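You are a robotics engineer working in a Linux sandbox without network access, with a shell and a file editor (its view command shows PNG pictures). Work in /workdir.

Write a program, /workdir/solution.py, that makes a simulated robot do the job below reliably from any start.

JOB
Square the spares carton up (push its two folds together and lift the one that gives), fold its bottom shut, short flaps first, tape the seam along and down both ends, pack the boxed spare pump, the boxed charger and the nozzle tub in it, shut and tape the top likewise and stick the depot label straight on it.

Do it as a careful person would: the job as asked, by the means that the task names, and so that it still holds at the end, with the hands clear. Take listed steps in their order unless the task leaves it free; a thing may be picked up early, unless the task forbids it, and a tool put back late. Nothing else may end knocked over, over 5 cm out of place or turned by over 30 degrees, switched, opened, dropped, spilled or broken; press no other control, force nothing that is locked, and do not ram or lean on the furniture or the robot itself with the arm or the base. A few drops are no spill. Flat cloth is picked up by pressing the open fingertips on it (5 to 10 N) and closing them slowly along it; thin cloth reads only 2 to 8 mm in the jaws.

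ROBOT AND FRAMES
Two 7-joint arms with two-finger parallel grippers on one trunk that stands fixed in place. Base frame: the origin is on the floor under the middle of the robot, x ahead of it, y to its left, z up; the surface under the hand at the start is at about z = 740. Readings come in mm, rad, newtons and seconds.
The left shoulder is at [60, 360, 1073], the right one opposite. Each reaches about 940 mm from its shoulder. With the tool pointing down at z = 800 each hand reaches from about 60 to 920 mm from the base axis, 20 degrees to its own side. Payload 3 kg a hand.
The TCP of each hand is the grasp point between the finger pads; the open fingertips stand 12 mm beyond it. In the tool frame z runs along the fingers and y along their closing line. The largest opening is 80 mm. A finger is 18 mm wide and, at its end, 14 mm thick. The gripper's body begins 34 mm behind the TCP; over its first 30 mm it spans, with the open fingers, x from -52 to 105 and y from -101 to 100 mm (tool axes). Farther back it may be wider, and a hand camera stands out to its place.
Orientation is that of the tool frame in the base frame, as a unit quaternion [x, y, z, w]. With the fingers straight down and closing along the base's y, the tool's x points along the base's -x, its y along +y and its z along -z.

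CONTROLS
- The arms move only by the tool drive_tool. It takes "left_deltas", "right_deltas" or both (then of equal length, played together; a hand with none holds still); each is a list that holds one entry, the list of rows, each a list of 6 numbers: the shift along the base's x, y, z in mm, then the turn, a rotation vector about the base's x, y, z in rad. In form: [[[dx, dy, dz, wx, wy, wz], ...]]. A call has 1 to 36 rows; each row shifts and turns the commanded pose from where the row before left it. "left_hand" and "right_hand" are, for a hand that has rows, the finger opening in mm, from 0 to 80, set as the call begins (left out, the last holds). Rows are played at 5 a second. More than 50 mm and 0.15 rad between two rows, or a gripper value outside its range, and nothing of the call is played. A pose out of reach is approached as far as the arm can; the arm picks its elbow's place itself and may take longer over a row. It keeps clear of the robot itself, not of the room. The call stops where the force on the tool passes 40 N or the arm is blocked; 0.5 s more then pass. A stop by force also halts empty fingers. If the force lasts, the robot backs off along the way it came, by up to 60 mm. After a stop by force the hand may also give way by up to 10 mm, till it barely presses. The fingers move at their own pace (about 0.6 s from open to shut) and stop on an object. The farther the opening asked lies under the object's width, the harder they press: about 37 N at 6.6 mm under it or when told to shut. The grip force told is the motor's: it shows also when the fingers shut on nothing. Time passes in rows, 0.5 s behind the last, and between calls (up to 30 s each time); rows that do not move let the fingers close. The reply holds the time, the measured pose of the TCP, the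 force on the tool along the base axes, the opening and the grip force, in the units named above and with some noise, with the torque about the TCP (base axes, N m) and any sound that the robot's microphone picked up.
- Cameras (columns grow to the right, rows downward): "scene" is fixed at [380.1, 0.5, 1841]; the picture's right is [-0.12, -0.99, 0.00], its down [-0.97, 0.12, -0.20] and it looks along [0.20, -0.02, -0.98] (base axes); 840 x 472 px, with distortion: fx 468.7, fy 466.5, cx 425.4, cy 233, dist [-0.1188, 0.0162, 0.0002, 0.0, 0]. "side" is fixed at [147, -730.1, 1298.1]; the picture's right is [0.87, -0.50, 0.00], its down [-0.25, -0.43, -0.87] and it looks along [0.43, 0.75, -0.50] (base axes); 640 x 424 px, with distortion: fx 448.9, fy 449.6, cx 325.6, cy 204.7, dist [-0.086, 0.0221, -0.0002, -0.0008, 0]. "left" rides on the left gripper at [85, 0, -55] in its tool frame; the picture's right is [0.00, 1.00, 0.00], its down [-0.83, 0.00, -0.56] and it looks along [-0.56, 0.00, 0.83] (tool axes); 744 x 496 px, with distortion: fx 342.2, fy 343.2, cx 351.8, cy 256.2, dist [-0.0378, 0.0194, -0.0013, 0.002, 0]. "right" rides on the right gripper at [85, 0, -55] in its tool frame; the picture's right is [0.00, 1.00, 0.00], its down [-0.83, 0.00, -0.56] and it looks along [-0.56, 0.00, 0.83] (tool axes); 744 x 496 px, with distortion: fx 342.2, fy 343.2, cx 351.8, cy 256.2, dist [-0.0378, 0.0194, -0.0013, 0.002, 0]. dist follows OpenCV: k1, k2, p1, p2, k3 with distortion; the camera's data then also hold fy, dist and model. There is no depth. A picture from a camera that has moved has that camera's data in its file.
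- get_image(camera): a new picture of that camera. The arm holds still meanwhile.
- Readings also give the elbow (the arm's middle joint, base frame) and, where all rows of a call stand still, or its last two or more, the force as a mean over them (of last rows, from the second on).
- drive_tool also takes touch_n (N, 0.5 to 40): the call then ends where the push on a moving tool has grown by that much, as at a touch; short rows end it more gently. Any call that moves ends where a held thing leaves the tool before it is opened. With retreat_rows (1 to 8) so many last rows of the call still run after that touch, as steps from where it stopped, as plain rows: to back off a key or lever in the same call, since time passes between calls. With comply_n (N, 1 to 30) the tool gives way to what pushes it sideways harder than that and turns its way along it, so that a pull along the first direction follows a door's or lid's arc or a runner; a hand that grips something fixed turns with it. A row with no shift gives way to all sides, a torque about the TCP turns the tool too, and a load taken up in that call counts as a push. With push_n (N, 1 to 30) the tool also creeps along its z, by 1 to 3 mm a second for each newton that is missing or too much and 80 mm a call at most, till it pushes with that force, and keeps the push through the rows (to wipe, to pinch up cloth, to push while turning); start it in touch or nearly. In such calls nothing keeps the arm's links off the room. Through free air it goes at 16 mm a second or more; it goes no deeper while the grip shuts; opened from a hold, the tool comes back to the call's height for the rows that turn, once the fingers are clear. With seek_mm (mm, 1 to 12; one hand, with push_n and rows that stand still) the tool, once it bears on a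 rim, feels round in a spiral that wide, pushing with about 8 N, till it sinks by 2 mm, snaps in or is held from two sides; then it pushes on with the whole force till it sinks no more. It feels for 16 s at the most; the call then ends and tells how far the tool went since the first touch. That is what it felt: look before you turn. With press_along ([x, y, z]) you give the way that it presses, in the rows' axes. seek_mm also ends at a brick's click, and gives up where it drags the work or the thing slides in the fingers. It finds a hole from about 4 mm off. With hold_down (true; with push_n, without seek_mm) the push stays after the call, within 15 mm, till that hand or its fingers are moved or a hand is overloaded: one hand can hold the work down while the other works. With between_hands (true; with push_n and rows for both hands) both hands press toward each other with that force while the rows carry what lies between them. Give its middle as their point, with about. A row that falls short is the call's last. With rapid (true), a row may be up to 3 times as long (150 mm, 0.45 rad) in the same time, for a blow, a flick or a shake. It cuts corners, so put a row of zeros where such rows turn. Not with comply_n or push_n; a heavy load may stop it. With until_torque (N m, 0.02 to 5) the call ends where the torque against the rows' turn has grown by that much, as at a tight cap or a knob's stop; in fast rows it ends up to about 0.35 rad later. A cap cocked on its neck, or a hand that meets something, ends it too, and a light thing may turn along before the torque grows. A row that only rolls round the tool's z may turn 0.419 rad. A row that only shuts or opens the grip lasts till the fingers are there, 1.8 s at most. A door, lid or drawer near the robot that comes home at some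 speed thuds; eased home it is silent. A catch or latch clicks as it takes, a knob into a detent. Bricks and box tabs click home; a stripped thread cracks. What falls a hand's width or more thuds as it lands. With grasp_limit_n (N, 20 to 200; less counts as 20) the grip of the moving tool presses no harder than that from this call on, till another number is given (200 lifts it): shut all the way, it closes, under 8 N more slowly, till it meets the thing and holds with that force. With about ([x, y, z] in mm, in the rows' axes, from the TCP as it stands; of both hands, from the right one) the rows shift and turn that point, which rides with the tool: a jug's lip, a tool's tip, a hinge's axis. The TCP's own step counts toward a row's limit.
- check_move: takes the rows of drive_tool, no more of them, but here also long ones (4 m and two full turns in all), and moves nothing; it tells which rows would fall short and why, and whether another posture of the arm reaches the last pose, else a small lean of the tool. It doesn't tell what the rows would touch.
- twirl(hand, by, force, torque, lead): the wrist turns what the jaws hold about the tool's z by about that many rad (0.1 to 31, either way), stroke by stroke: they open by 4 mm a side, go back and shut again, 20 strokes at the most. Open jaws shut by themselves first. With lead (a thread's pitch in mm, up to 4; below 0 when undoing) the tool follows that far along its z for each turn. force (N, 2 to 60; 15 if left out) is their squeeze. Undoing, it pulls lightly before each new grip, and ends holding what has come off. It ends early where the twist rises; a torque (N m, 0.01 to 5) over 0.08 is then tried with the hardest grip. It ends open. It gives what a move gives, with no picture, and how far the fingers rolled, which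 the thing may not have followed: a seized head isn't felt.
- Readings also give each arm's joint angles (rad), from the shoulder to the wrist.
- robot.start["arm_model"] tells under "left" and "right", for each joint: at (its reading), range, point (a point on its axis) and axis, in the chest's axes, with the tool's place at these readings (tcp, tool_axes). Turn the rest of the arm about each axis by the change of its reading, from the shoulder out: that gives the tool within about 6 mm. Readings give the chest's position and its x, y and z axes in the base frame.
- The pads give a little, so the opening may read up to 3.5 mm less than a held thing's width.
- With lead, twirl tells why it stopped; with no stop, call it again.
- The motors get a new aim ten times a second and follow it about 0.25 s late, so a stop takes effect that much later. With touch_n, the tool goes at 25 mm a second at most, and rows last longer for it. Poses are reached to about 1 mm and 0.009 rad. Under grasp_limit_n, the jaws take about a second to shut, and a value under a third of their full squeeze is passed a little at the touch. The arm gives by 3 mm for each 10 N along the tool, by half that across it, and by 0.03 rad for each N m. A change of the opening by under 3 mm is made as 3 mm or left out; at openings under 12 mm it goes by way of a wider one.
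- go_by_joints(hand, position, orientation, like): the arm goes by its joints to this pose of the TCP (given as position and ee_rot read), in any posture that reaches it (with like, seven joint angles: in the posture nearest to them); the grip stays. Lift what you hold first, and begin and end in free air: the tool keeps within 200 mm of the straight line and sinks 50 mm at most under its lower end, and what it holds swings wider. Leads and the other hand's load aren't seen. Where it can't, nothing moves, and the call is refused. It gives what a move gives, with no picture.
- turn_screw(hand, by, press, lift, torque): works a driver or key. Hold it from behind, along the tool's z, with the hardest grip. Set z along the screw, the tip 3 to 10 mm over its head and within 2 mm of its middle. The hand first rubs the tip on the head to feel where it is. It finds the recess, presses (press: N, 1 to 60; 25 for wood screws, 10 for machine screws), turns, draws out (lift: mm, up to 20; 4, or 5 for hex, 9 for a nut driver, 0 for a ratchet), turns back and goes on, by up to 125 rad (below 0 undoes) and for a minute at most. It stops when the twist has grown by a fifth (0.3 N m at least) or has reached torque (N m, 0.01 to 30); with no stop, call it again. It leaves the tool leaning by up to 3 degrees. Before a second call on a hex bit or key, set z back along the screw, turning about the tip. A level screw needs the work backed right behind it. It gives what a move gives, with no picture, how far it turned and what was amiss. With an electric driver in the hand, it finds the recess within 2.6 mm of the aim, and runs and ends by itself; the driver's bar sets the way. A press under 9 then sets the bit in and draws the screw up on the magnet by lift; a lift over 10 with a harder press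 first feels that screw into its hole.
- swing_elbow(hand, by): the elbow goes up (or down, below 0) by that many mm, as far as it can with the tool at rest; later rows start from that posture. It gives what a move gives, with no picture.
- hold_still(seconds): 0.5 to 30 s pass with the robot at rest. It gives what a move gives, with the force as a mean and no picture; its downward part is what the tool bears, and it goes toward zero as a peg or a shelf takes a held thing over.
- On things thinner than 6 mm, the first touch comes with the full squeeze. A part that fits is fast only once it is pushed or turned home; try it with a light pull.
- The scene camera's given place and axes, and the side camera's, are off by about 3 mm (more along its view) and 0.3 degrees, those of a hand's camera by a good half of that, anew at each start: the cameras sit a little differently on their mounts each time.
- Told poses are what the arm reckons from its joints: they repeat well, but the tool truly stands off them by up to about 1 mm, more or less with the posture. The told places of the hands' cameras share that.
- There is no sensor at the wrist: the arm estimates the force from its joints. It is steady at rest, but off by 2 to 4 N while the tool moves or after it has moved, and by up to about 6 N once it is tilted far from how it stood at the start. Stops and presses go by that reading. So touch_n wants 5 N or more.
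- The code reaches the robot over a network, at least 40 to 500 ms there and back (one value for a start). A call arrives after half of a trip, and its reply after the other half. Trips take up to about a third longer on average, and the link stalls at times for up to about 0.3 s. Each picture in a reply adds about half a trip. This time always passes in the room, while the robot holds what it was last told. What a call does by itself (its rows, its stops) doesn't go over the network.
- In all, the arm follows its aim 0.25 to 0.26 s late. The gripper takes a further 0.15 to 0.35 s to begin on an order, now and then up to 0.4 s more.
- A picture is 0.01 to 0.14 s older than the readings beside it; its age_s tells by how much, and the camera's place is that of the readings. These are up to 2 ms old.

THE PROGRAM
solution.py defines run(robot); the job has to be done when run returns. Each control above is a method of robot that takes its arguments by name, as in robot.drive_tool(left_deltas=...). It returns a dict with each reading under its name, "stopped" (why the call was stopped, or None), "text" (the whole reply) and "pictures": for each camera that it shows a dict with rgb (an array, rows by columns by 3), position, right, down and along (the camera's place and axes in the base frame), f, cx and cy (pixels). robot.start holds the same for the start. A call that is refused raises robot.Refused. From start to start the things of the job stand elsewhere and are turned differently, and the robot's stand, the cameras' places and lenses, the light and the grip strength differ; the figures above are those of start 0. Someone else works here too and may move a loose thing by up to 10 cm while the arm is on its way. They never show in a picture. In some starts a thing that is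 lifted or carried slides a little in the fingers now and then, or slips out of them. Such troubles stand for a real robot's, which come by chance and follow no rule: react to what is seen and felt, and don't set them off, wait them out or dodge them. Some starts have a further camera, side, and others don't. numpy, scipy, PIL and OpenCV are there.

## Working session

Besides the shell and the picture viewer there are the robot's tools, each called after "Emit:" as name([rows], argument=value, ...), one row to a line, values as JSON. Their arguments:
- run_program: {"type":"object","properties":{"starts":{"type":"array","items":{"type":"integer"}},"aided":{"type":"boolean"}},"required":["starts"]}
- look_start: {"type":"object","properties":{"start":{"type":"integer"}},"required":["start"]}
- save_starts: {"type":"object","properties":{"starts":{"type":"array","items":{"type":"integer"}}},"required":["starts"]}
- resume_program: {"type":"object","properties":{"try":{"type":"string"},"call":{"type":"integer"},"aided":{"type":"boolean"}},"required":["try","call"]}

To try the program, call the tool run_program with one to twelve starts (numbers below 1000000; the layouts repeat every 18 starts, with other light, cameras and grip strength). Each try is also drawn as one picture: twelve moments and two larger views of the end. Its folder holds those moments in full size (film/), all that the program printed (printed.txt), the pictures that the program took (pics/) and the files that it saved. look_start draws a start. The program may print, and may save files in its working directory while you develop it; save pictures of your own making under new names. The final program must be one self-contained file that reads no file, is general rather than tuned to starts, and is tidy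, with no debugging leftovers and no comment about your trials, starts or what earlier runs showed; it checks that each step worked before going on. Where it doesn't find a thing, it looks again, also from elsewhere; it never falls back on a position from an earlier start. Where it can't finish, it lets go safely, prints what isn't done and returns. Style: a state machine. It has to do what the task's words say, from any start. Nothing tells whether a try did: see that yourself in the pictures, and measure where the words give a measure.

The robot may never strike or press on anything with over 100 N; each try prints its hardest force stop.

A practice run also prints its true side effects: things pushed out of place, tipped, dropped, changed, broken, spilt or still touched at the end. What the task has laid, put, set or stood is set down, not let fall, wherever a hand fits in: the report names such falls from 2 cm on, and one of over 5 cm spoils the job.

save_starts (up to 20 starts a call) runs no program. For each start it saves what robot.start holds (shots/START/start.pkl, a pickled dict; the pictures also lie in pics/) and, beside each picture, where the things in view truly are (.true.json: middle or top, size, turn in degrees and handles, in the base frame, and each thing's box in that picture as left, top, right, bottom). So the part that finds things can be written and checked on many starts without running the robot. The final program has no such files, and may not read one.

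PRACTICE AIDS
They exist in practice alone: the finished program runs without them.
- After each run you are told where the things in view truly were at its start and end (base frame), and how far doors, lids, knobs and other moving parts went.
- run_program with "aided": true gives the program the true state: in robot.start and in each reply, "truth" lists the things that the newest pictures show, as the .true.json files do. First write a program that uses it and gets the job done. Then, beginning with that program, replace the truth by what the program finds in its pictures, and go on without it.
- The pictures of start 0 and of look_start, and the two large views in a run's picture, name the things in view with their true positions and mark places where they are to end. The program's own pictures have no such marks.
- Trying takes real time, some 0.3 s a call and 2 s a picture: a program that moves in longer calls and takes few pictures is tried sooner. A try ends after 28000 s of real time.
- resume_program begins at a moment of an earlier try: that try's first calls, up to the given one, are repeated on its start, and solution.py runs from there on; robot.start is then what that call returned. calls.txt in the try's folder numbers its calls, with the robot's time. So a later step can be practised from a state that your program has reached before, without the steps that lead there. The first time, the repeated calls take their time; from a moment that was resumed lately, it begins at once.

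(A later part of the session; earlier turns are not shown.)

```bash
cd /workdir; mkdir -p tmp; python3 -c "
import cv2,numpy as np
for k in range(2):
    ims=[]
    for s in range(9*k,9*k+9):
        im=cv2.imread(f'shots/{s}/pics/000_scene.png')[:400,100:740].copy()
        cv2.putText(im,str(s),(10,30),0,1,(0,255,255),2)
        ims.append(im)
    cv2.imwrite(f'tmp/m{k}.png',np.vstack([np.hstack(ims[i*3:i*3+3]) for i in range(3)]))
"
```

```text
(no output)
```

View /workdir/tmp/m0.png

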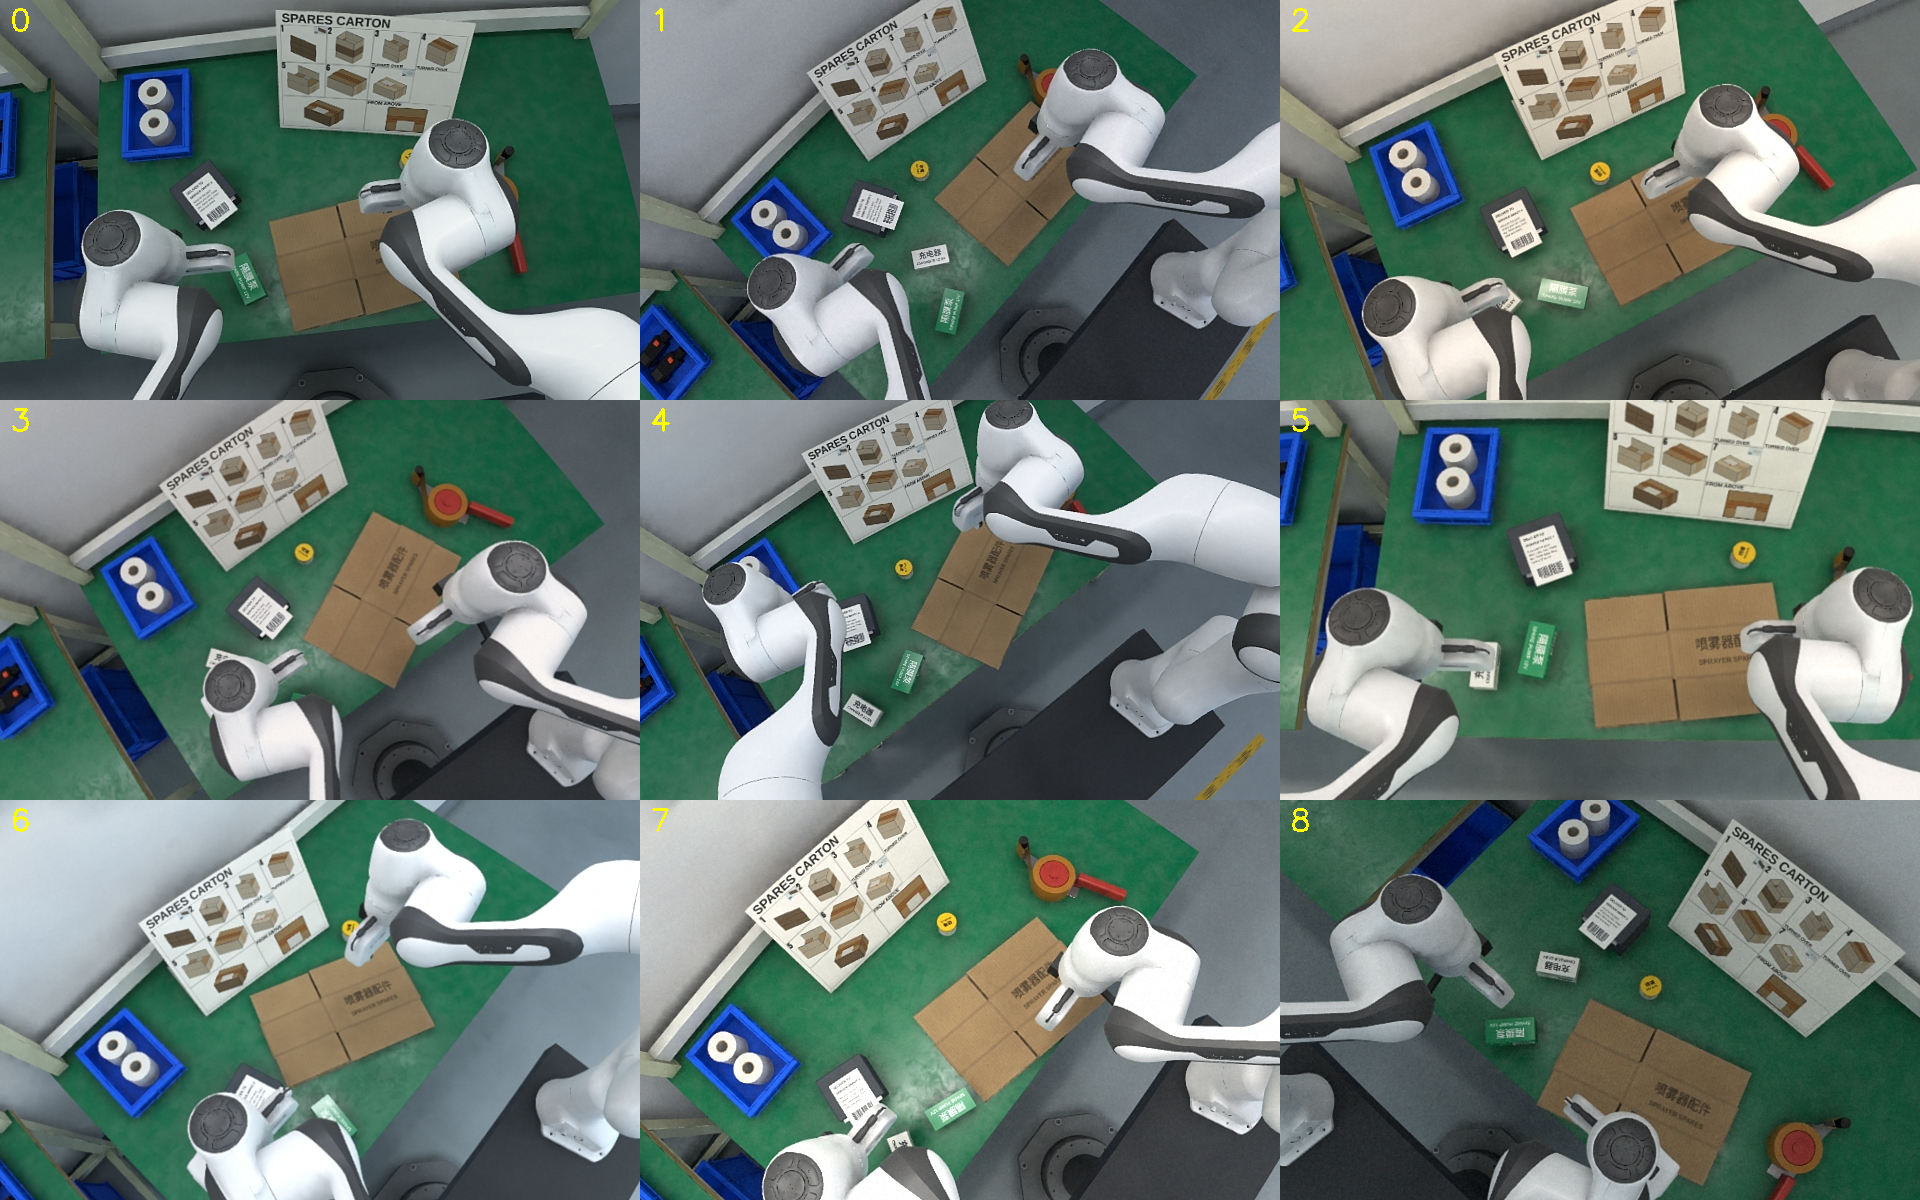

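View /workdir/tmp/m1.png

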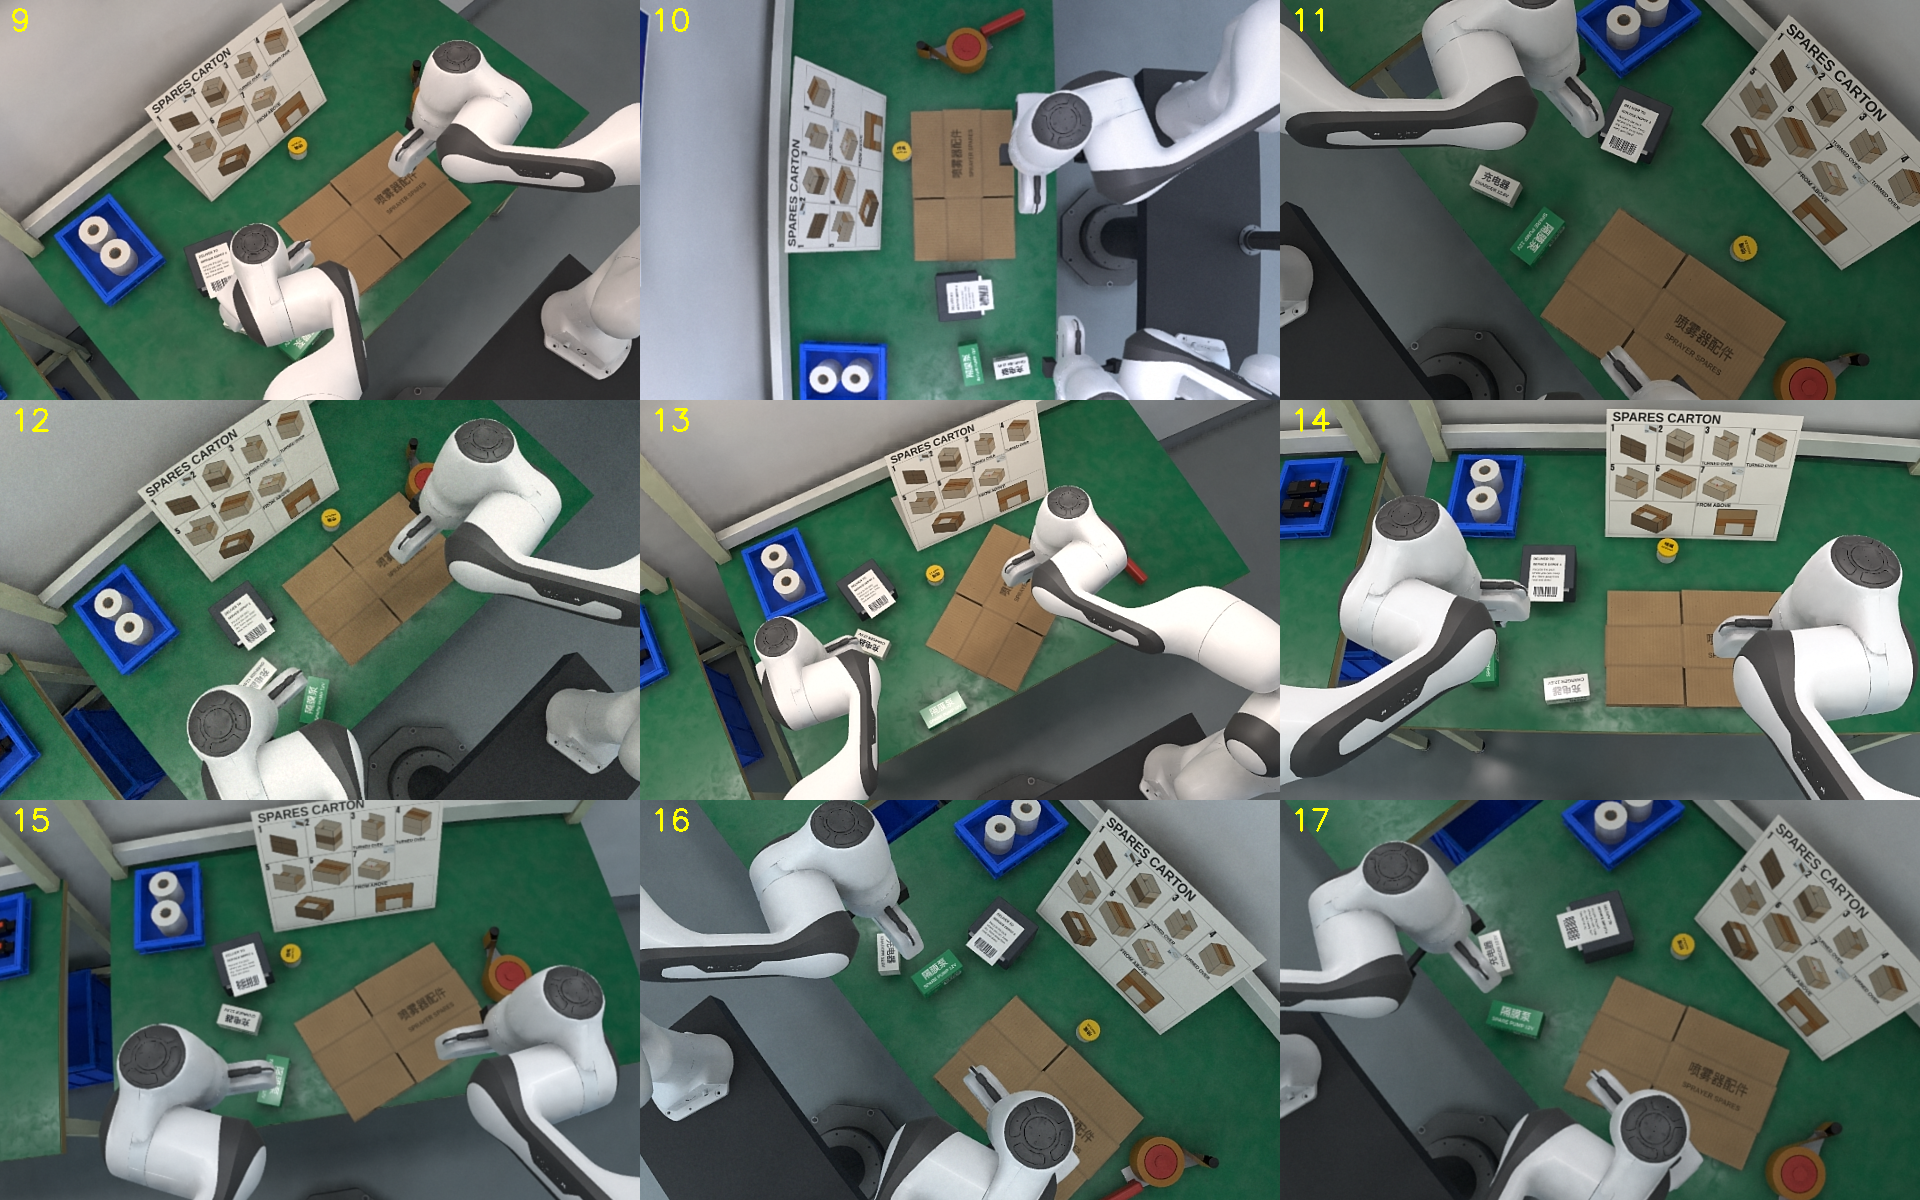

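```bash
cd /workdir; mkdir -p src; cat > src/x_base.py <<'EOF'
import numpy as np, cv2, json, time
from scipy.spatial.transform import Rotation as Rot, Slerp
np.set_printoptions(precision=1, suppress=True, linewidth=200)
def V(*a): return np.array(a, float)
def unit(v): v=np.asarray(v,float); return v/np.linalg.norm(v)
def frame(z, y):
    z=unit(z); y=np.asarray(y,float); y=unit(y-z*(y@z)); return np.column_stack([np.cross(y,z),y,z])
DOWN=frame([0,0,-1],[0,1,0])
def rz(d): return Rot.from_euler('z',d,degrees=True).as_matrix()
def ry(d): return Rot.from_euler('y',d,degrees=True).as_matrix()
def rx(d): return Rot.from_euler('x',d,degrees=True).as_matrix()
class X:
    def __init__(s, robot):
        s.r=robot; s.last=robot.start
    def pos(s,h): return np.array(s.last[h+'_position'],float)
    def rot(s,h): return Rot.from_quat(s.last[h+'_ee_rot']).as_matrix()
    def force(s,h): return np.array(s.last[h+'_contact_force'],float)
    def rows(s,h,p,R,n):
        dp=(np.asarray(p,float)-s.pos(h))/n
        w=Rot.from_matrix(R@s.rot(h).T).as_rotvec()/n
        return [[float(v) for v in (*dp,*w)]]*n
    def go(s,step=40,ang=0.12,**kw):
        tg={h:kw.pop(h) for h in('left','right') if h in kw}
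        while True:
            n=1
            for h,(p,R) in tg.items():
                R=s.rot(h) if R is None else R; tg[h]=(p,R)
                n=max(n,int(np.ceil(np.linalg.norm(np.asarray(p)-s.pos(h))/step)),int(np.ceil(Rot.from_matrix(R@s.rot(h).T).magnitude()/ang)))
            a={h+'_deltas':[s.rows(h,p,R,n)[:36]] for h,(p,R) in tg.items()}
            s.last=s.r.drive_tool(**a,**kw)
            if s.last['stopped']: print('STOP',s.last['stopped']); break
            if n<=36: break
        return s.last
    def look(s,h,target,d,R):
        cam=R@V(85,0,-55); al=R@V(-0.56,0,0.83)
        p=np.asarray(target,float)-al*d-cam
        s.go(**{h:(p,R)})
        print('look',p,s.pos(h))
        return s.r.get_image(camera=h)
EOF
cat src/x_base.py - > solution.py <<'EOF'
def run(robot):
    x=X(robot)
    print([a for a in dir(robot) if not a.startswith('_')])
    r=x.go(left=(V(450,450,1050),DOWN),right=(V(400,-650,1150),DOWN))
    print(r['text']); print(r.keys(), r['pictures'].keys())
    r=robot.get_image(camera='scene')
    print(r['text']); print(r.keys())
    T={t['name']:t for t in r['truth']}
    for t in T.values(): print(t)
    g=V(*T['red tape gun']['centre'])
    x.look('right',g,260,ry(34)@DOWN)
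    x.look('right',g+V(70,0,0),170,ry(34)@DOWN)
    x.look('right',g+V(50,0,0),230,rz(90)@ry(-10)@DOWN)
    x.look('right',g+V(50,0,0),260,ry(-10)@DOWN)
    x.look('right',g+V(50,0,0),230,rz(-90)@ry(-10)@DOWN)
    x.go(right=(V(600,-300,1050),DOWN))
    x.look('right',V(880,-170,860),330,ry(-15)@DOWN)
    x.look('right',V(900,-90,900),210,ry(-15)@DOWN)
    x.look('right',V(900,-260,900),210,ry(-15)@DOWN)
    x.look('right',V(850,-260,810),210,ry(-15)@DOWN)
    x.look('right',V(850,-90,810),210,ry(-15)@DOWN)
    x.go(right=(V(600,-400,1050),DOWN))
    f=V(*T['label feeder']['centre'])
    x.look('left',f,220,ry(34)@DOWN)
    x.look('left',f,230,rz(33)@ry(-35)@DOWN)
    x.go(left=(x.pos('left')+V(0,0,100),None))
    x.look('left',f,230,rz(-57)@ry(-35)@DOWN)
EOF
```

```text
(no output)
```

Emit:
run_program(starts=[0], aided=true)

```text
start 0: the program crashed; ended at 4 s after 2 calls; force stops 0; side effects: none; picture: runs/002_start0/film.png
truly, at the start (base frame, mm): spares carton middle [527.0, -31.0, 742.0], turned -82.0 degrees; boxed spare pump middle [510.0, 163.0, 763.0], turned -160.0 degrees; spares carton inside top [483.0, -37.0, 828.0], turned -82.0 degrees; boxed charger middle [476.0, 336.0, 759.0], turned 66.0 degrees; nozzle tub middle [757.0, -254.0, 759.0], turned -135.0 degrees; depot label middle [693.0, 227.0, 815.0], turned -57.0 degrees; spares carton back wall middle [549.0, -199.0, 752.0], turned to 178.0 degrees (shut 90.0, open 0.0); spares carton back top flap middle [642.0, -187.0, 752.0], turned to 0.0 degrees (shut 90.0, open 0.0); spares carton right wall middle [554.0, -234.0, 745.0], turned to 2.0 degrees (shut 90.0, open 0.0); spares carton right top flap middle [643.0, -222.0, 745.0], turned to -0.0 degrees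 (shut 90.0, open 0.0); spares carton back bottom flap middle [456.0, -212.0, 752.0], turned to 0.0 degrees (shut 90.0, open 0.0); spares carton right bottom flap middle [465.0, -246.0, 745.0], turned to -0.0 degrees (shut 90.0, open 0.0); label feeder middle [714.0, 241.0, 777.0], turned -57.0 degrees; spares carton front top flap middle [620.0, -19.0, 742.0], turned to 0.0 degrees (shut 90.0, open 0.0); spares carton left wall middle [522.0, 4.0, 749.0], turned to 2.0 degrees (shut 90.0, open 0.0); spares carton left top flap middle [611.0, 16.0, 749.0], turned to 0.0 degrees (shut 90.0, open 0.0)
truly, at the end (base frame, mm): spares carton middle [527.0, -31.0, 742.0], turned -82.0 degrees; boxed spare pump middle [510.0, 163.0, 763.0], turned -160.0 degrees; spares carton inside top [483.0, -37.0, 828.0], turned -82.0 degrees; boxed charger middle [476.0, 336.0, 759.0], turned 66.0 degrees; nozzle tub middle [757.0, -254.0, 759.0], turned -135.0 degrees; depot label middle [693.0, 227.0, 815.0], turned -57.0 degrees; label feeder middle [714.0, 241.0, 777.0], turned -57.0 degrees
truly, parts that move: spares carton back wall turns from 90 (shut) to 0 (open) degrees: 178 at the start, 178 to 178 on the way, 178 at the end; spares carton back top flap turns from 90 (shut) to 0 (open) degrees: 0 at the start, 0 to 0 on the way, 0 at the end; spares carton right wall turns from 90 (shut) to 0 (open) degrees: 2 at the start, 2 to 2 on the way, 2 at the end; spares carton right top flap turns from 90 (shut) to 0 (open) degrees: -0 at the start, -0 to -0 on the way, -0 at the end; spares carton back bottom flap turns from 90 (shut) to 0 (open) degrees: 0 at the start, 0 to 0 on the way, 0 at the end; spares carton right bottom flap turns from 90 (shut) to 0 (open) degrees: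 -0 at the start, -0 to -0 on the way, -0 at the end; spares carton front top flap turns from 90 (shut) to 0 (open) degrees: 0 at the start, 0 to 0 on the way, 0 at the end; spares carton left wall turns from 90 (shut) to 0 (open) degrees: 2 at the start, 2 to 2 on the way, 2 at the end
lbow: [1.2, 372.1, 1393.9]
right_position: [400.3, -650.5, 1150.4]
right_ee_rot: [0.0, 1.0, 0.002, 0.0]
right_contact_force: [-0.1, 0.5, -0.2]
right_ft_torque: [-0.24, 0.0, 0.06]
right_gripper_width: 79.9
right_grip_force: 0.0
right_joint angles: [-0.145, -0.401, -0.489, 2.232, -0.19, 1.276, -0.543]
right_elbow: [-1.9, -390.1, 1391.9]
left joints allow a turn about the tool's z of: [4.189, -3.142]
right joints allow a turn about the tool's z of: [2.793, -3.84]
chest position: [0.0, -0.1, 1072.8]
chest axes: [[1.0, -0.0001, -0.0001], [0.0001, 1.0, -0.0001], [0.0001, 0.0001, 1.0]]
dict_keys(['stopped', 'text', 'time', 'left_position', 'left_ee_rot', 'left_contact_force', 'left_ft_torque', 'left_gripper_width', 'left_grip_force', 'left_joint angles', 'left_elbow', 'right_position', 'right_ee_rot', 'right_contact_force', 'right_ft_torque', 'right_gripper_width', 'right_grip_force', 'right_joint angles', 'right_elbow', "left joints allow a turn about the tool's z of", "right joints allow a turn about the tool's z of", 'chest position', 'chest axes', 'truth', 'pictures']) dict_keys([])
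taken
dict_keys(['stopped', 'text', 'taken', 'truth', 'pictures'])
{'name': 'spares carton', 'centre': [527.0, -31.0, 742.0], 'size': [240.0, 101.0, 4.0], 'yaw': -82.0, 'tilt': 0, 'foot_top_z': [740.0, 743.0]}
{'name': 'boxed spare pump', 'centre': [510.0, 163.0, 763.0], 'size': [110.0, 52.0, 46.0], 'yaw': -160.0, 'tilt': 0, 'foot_top_z': [740.0, 786.0]}
{'name': 'spares carton inside', 'top': [483.0, -37.0, 828.0], 'size': [228.0, 158.0], 'yaw': -82.0}
{'name': 'boxed charger', 'centre': [476.0, 336.0, 759.0], 'size': [92.0, 48.0, 38.0], 'yaw': 66.0, 'tilt': 0, 'foot_top_z': [740.0, 778.0]}
{'name': 'nozzle tub', 'centre': [757.0, -254.0, 759.0], 'size': [49.0, 49.0, 38.0], 'yaw': -135.0, 'tilt': 0, 'foot_top_z': [740.0, 778.0]}
{'name': 'depot label', 'centre': [693.0, 227.0, 815.0], 'size': [76.0, 114.0, 0.0], 'yaw': -57.0, 'tilt': 0, 'foot_top_z': [814.0, 816.0]}
{'name': 'label feeder', 'centre': [714.0, 241.0, 777.0], 'size': [120.0, 118.0, 75.0], 'yaw': -57.0, 'tilt': 0, 'foot_top_z': [740.0, 815.0]}
Traceback (most recent call last):
  File "solution.py", line 49, in run
    g=V(*T['red tape gun']['centre'])
         ~^^^^^^^^^^^^^^^^
KeyError: 'red tape gun'
```

```bash
cd /workdir; cat runs/002_start0/printed.txt | head -20; cat runs/002_start0/calls.txt; ls -R runs/002_start0 | head -40
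sed -i "s/g=V(\*T\['red tape gun'\]\['centre'\])/g=V(620,-430,769)/" solution.py
```

```text
['Refused', 'start']
time: 3.3
left_position: [450.4, 450.7, 1050.0]
left_ee_rot: [0.001, 1.0, -0.001, 0.0]
left_contact_force: [-0.1, -1.5, -0.9]
left_ft_torque: [0.18, 0.02, 0.25]
left_gripper_width: 79.9
left_grip_force: 0.0
left_joint angles: [-0.042, -0.431, -0.18, 2.566, -0.087, 1.004, -0.161]
left_elbow: [1.2, 372.1, 1393.9]
right_position: [400.3, -650.5, 1150.4]
right_ee_rot: [0.0, 1.0, 0.002, 0.0]
right_contact_force: [-0.1, 0.5, -0.2]
right_ft_torque: [-0.24, 0.0, 0.06]
right_gripper_width: 79.9
right_grip_force: 0.0
right_joint angles: [-0.145, -0.401, -0.489, 2.232, -0.19, 1.276, -0.543]
right_elbow: [-1.9, -390.1, 1391.9]
left joints allow a turn about the tool's z of: [4.189, -3.142]
right joints allow a turn about the tool's z of: [2.793, -3.84]
1 3.3 s drive_tool
2 3.5 s get_image
runs/002_start0:
calls.txt
film
film.png
pics
printed.txt
solution.py

runs/002_start0/film:
00_0s.png
01_0s.png
02_0s.png
03_4s.png
04_4s.png
05_4s.png
06_4s.png
07_4s.png
08_4s.png
09_4s.png
10_4s.png
11_4s.png

runs/002_start0/pics:
000_left.json
000_left.png
000_right.json
000_right.png
000_scene.json
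000_scene.png
000_side.json
000_side.png
002_scene.json
002_scene.png
```

Emit:
run_program(starts=[0], aided=true)

```text
start 0: the program ran to its end; ended at 52 s after 31 calls; force stops 0; side effects: none; picture: runs/003_start0/film.png
truly, at the start (base frame, mm): spares carton middle [527.0, -31.0, 742.0], turned -82.0 degrees; boxed spare pump middle [510.0, 163.0, 763.0], turned -160.0 degrees; spares carton inside top [483.0, -37.0, 828.0], turned -82.0 degrees; boxed charger middle [476.0, 336.0, 759.0], turned 66.0 degrees; nozzle tub middle [757.0, -254.0, 759.0], turned -135.0 degrees; depot label middle [693.0, 227.0, 815.0], turned -57.0 degrees; spares carton back wall middle [549.0, -199.0, 752.0], turned to 178.0 degrees (shut 90.0, open 0.0); spares carton back top flap middle [642.0, -187.0, 752.0], turned to 0.0 degrees (shut 90.0, open 0.0); spares carton right wall middle [554.0, -234.0, 745.0], turned to 2.0 degrees (shut 90.0, open 0.0); spares carton right top flap middle [643.0, -222.0, 745.0], turned to -0.0 degrees (shut 90.0, open 0.0); spares carton back bottom flap middle [456.0, -212.0, 752.0], turned to 0.0 degrees (shut 90.0, open 0.0); spares carton right bottom flap middle [465.0, -246.0, 745.0], turned to -0.0 degrees (shut 90.0, open 0.0); label feeder middle [714.0, 241.0, 777.0], turned -57.0 degrees; spares carton front top flap middle [620.0, -19.0, 742.0], turned to 0.0 degrees (shut 90.0, open 0.0); spares carton left wall middle [522.0, 4.0, 749.0], turned to 2.0 degrees (shut 90.0, open 0.0); spares carton left top flap middle [611.0, 16.0, 749.0], turned to 0.0 degrees (shut 90.0, open 0.0)
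truly, at the end (base frame, mm): boxed spare pump middle [510.0, 163.0, 763.0], turned -160.0 degrees; spares carton inside top [483.0, -37.0, 828.0], turned -82.0 degrees; boxed charger middle [476.0, 336.0, 759.0], turned 66.0 degrees; nozzle tub middle [757.0, -254.0, 759.0], turned -135.0 degrees; depot label middle [693.0, 227.0, 815.0], turned -57.0 degrees; label feeder middle [714.0, 241.0, 777.0], turned -57.0 degrees; label roll middle [908.0, 355.0, 778.0], turned -91.0 degrees; red tape gun middle [604.0, -450.0, 769.0], turned 3.0 degrees; spares packing bench stock tray middle [950.0, 360.0, 762.0], turned -92.0 degrees; spares carton left top flap middle [611.0, 16.0, 749.0], turned to 0.0 degrees (shut 90.0, open 0.0); spares carton right wall middle [554.0, -234.0, 745.0], turned to 2.0 degrees (shut 90.0, open 0.0); label roll middle [993.0, 359.0, 778.0], turned -88.0 degrees; spares carton right top flap middle [643.0, -222.0, 745.0], turned to -0.0 degrees (shut 90.0, open 0.0); spares carton back wall middle [549.0, -199.0, 752.0], turned to 178.0 degrees (shut 90.0, open 0.0); spares carton right bottom flap middle [465.0, -246.0, 745.0], turned to -0.0 degrees (shut 90.0, open 0.0); spares carton back top flap middle [642.0, -187.0, 752.0], turned to 0.0 degrees (shut 90.0, open 0.0)
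truly, parts that move: spares carton back wall turns from 90 (shut) to 0 (open) degrees: 178 at the start, 178 to 178 on the way, 178 at the end; spares carton back top flap turns from 90 (shut) to 0 (open) degrees: 0 at the start, 0 to 0 on the way, 0 at the end; spares carton right wall turns from 90 (shut) to 0 (open) degrees: 2 at the start, 2 to 2 on the way, 2 at the end; spares carton right top flap turns from 90 (shut) to 0 (open) degrees: -0 at the start, -0 to -0 on the way, -0 at the end; spares carton back bottom flap turns from 90 (shut) to 0 (open) degrees: 0 at the start, 0 to 0 on the way, 0 at the end; spares carton right bottom flap turns from 90 (shut) to 0 (open) degrees: -0 at the start, -0 to -0 on the way, -0 at the end; spares carton front top flap turns from 90 (shut) to 0 (open) degrees: 0 at the start, 0 to 0 on the way, 0 at the end; spares carton left wall turns from 90 (shut) to 0 (open) degrees: 2 at the start, 2 to 2 on the way, 2 at the end
0.145, -0.401, -0.489, 2.231, -0.19, 1.276, -0.545]
right_elbow: [-1.9, -390.1, 1391.9]
left joints allow a turn about the tool's z of: [4.189, -3.142]
right joints allow a turn about the tool's z of: [2.793, -3.84]
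chest position: [0.0, -0.1, 1072.8]
chest axes: [[1.0, 0.0, -0.0001], [0.0, 1.0, -0.0001], [0.0001, 0.0001, 1.0]]
dict_keys(['stopped', 'text', 'time', 'left_position', 'left_ee_rot', 'left_contact_force', 'left_ft_torque', 'left_gripper_width', 'left_grip_force', 'left_joint angles', 'left_elbow', 'right_position', 'right_ee_rot', 'right_contact_force', 'right_ft_torque', 'right_gripper_width', 'right_grip_force', 'right_joint angles', 'right_elbow', "left joints allow a turn about the tool's z of", "right joints allow a turn about the tool's z of", 'chest position', 'chest axes', 'truth', 'pictures']) dict_keys([])
taken
dict_keys(['stopped', 'text', 'taken', 'truth', 'pictures'])
{'name': 'spares carton', 'centre': [527.0, -31.0, 742.0], 'size': [240.0, 101.0, 4.0], 'yaw': -82.0, 'tilt': 0, 'foot_top_z': [740.0, 743.0]}
{'name': 'boxed spare pump', 'centre': [510.0, 163.0, 763.0], 'size': [110.0, 52.0, 46.0], 'yaw': -160.0, 'tilt': 0, 'foot_top_z': [740.0, 786.0]}
{'name': 'spares carton inside', 'top': [483.0, -37.0, 828.0], 'size': [228.0, 158.0], 'yaw': -82.0}
{'name': 'boxed charger', 'centre': [476.0, 336.0, 759.0], 'size': [92.0, 48.0, 38.0], 'yaw': 66.0, 'tilt': 0, 'foot_top_z': [740.0, 778.0]}
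{'name': 'nozzle tub', 'centre': [757.0, -254.0, 759.0], 'size': [49.0, 49.0, 38.0], 'yaw': -135.0, 'tilt': 0, 'foot_top_z': [740.0, 778.0]}
{'name': 'depot label', 'centre': [693.0, 227.0, 815.0], 'size': [76.0, 114.0, 0.0], 'yaw': -57.0, 'tilt': 0, 'foot_top_z': [814.0, 816.0]}
{'name': 'label feeder', 'centre': [714.0, 241.0, 777.0], 'size': [120.0, 118.0, 75.0], 'yaw': -57.0, 'tilt': 0, 'foot_top_z': [740.0, 815.0]}
look [ 659.7 -430.   936.2] [ 660.7 -428.9  936. ]
look [ 729.7 -430.   846.1] [ 730.1 -429.1  847.1]
look [ 670.  -496.7  895.2] [ 669. -497.  894.]
look [ 582.4 -430.   916.8] [ 582.1 -430.3  916.4]
look [ 670.  -363.3  895.2] [ 670.1 -363.3  895.2]
look [ 726.9 -170.  1045.6] [ 726.2 -169.1 1045. ]
look [ 837.6  -90.  1006.8] [ 837.8  -90.2 1007.7]
look [ 837.6 -260.  1006.8] [ 837.8 -260.2 1006. ]
look [ 787.6 -260.   916.8] [ 787.8 -259.9  917.6]
look [787.6 -90.  916.8] [788.3 -91.3 915.4]
look [753.7 241.  904.1] [734.5 253.7 911.9]
look [618.5 179.  863.2] [620.  179.7 863.8]
look [652.  336.5 863.2] [652.1 336.9 863.4]
```

```bash
cd /workdir; ls runs/003_start0/pics/*.png; cat > mont.py <<'EOF'
#!/usr/bin/env python3
import sys,cv2,numpy as np,os
# mont.py out cols scale files...
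out,cols,sc=sys.argv[1],int(sys.argv[2]),float(sys.argv[3])
ims=[]
for f in sys.argv[4:]:
    crop=None
    if '@' in f: f,c=f.split('@'); crop=[int(v) for v in c.split(',')]
    im=cv2.imread(f)
    if crop: im=im[crop[1]:crop[3],crop[0]:crop[2]]
    im=cv2.resize(im,None,fx=sc,fy=sc,interpolation=cv2.INTER_AREA if sc<1 else cv2.INTER_CUBIC)
    cv2.putText(im,os.path.basename(f)[:-4],(4,14),0,0.5,(0,255,255),1)
    ims.append(im)
H=max(i.shape[0] for i in ims);W=max(i.shape[1] for i in ims)
rows=(len(ims)+cols-1)//cols
M=np.zeros((rows*H,cols*W,3),np.uint8)
for k,i in enumerate(ims): M[k//cols*H:k//cols*H+i.shape[0],k%cols*W:k%cols*W+i.shape[1]]=i
cv2.imwrite(out,M)
EOF
chmod +x mont.py; P=runs/003_start0/pics; ./mont.py tmp/a.png 2 1 $P/004*.png $P/006*.png $P/008*.png $P/010*.png $P/012*.png; ./mont.py tmp/b.png 2 1.2 $P/017*.png $P/019*.png $P/021*.png $P/023*.png; python3 -c "
import cv2;cv2.imwrite('tmp/b.png',cv2.imread('tmp/b.png')[::-1,::-1])"; ./mont.py tmp/c.png 2 1 $P/026*.png $P/028*.png $P/031*.png $P/002*.png
```

```text
runs/003_start0/pics/000_left.png
runs/003_start0/pics/000_right.png
runs/003_start0/pics/000_scene.png
runs/003_start0/pics/000_side.png
runs/003_start0/pics/002_scene.png
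runs/003_start0/pics/004_right.png
runs/003_start0/pics/006_right.png
runs/003_start0/pics/009_right.png
runs/003_start0/pics/012_right.png
runs/003_start0/pics/014_right.png
runs/003_start0/pics/018_right.png
runs/003_start0/pics/020_right.png
runs/003_start0/pics/023_right.png
runs/003_start0/pics/025_right.png
runs/003_start0/pics/027_right.png
runs/003_start0/pics/031_left.png
runs/003_start0/pics/034_left.png
runs/003_start0/pics/038_left.png[ WARN:0@0.034] global loadsave.cpp:275 findDecoder imread_('runs/003_start0/pics/008*.png'): can't open/read file: check file path/integrity
Traceback (most recent call last):
  File "/workdir/./mont.py", line 11, in <module>
    im=cv2.resize(im,None,fx=sc,fy=sc,interpolation=cv2.INTER_AREA if sc<1 else cv2.INTER_CUBIC)
cv2.error: OpenCV(4.12.0) /io/opencv/modules/imgproc/src/resize.cpp:4208: error: (-215:Assertion failed) !ssize.empty() in function 'resize'

[ WARN:0@0.007] global loadsave.cpp:275 findDecoder imread_('runs/003_start0/pics/017*.png'): can't open/read file: check file path/integrity
Traceback (most recent call last):
  File "/workdir/./mont.py", line 11, in <module>
    im=cv2.resize(im,None,fx=sc,fy=sc,interpolation=cv2.INTER_AREA if sc<1 else cv2.INTER_CUBIC)
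cv2.error: OpenCV(4.12.0) /io/opencv/modules/imgproc/src/resize.cpp:4208: error: (-215:Assertion failed) !ssize.empty() in function 'resize'

[ WARN:0@0.007] global loadsave.cpp:275 findDecoder imread_('tmp/b.png'): can't open/read file: check file path/integrity
Traceback (most recent call last):
  File "<string>", line 2, in <module>
    import cv2;cv2.imwrite('tmp/b.png',cv2.imread('tmp/b.png')[::-1,::-1])
                                       ~~~~~~~~~~~~~~~~~~~~~~~^^^^^^^^^^^
TypeError: 'NoneType' object is not subscriptable
[ WARN:0@0.006] global loadsave.cpp:275 findDecoder imread_('runs/003_start0/pics/026*.png'): can't open/read file: check file path/integrity
Traceback (most recent call last):
  File "/workdir/./mont.py", line 11, in <module>
    im=cv2.resize(im,None,fx=sc,fy=sc,interpolation=cv2.INTER_AREA if sc<1 else cv2.INTER_CUBIC)
cv2.error: OpenCV(4.12.0) /io/opencv/modules/imgproc/src/resize.cpp:4208: error: (-215:Assertion failed) !ssize.empty() in function 'resize'
```

View /workdir/tmp/a.png

```text
The path /workdir/tmp/a.png does not exist. Please provide a valid path.
```

View /workdir/tmp/b.png

```text
The path /workdir/tmp/b.png does not exist. Please provide a valid path.
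```

View /workdir/tmp/c.png

```text
The path /workdir/tmp/c.png does not exist. Please provide a valid path.
```

```bash
cd /workdir; P=runs/003_start0/pics; ./mont.py tmp/a.png 2 1 $P/{004,006,009,012,014}*.png; ./mont.py tmp/b.png 2 1.2 $P/{020,023,025,027}*.png; python3 -c "
import cv2;cv2.imwrite('tmp/b.png',cv2.imread('tmp/b.png')[::-1,::-1])"; ./mont.py tmp/c.png 2 1 $P/{031,034,038,002}*.png
```

```text
(no output)
```

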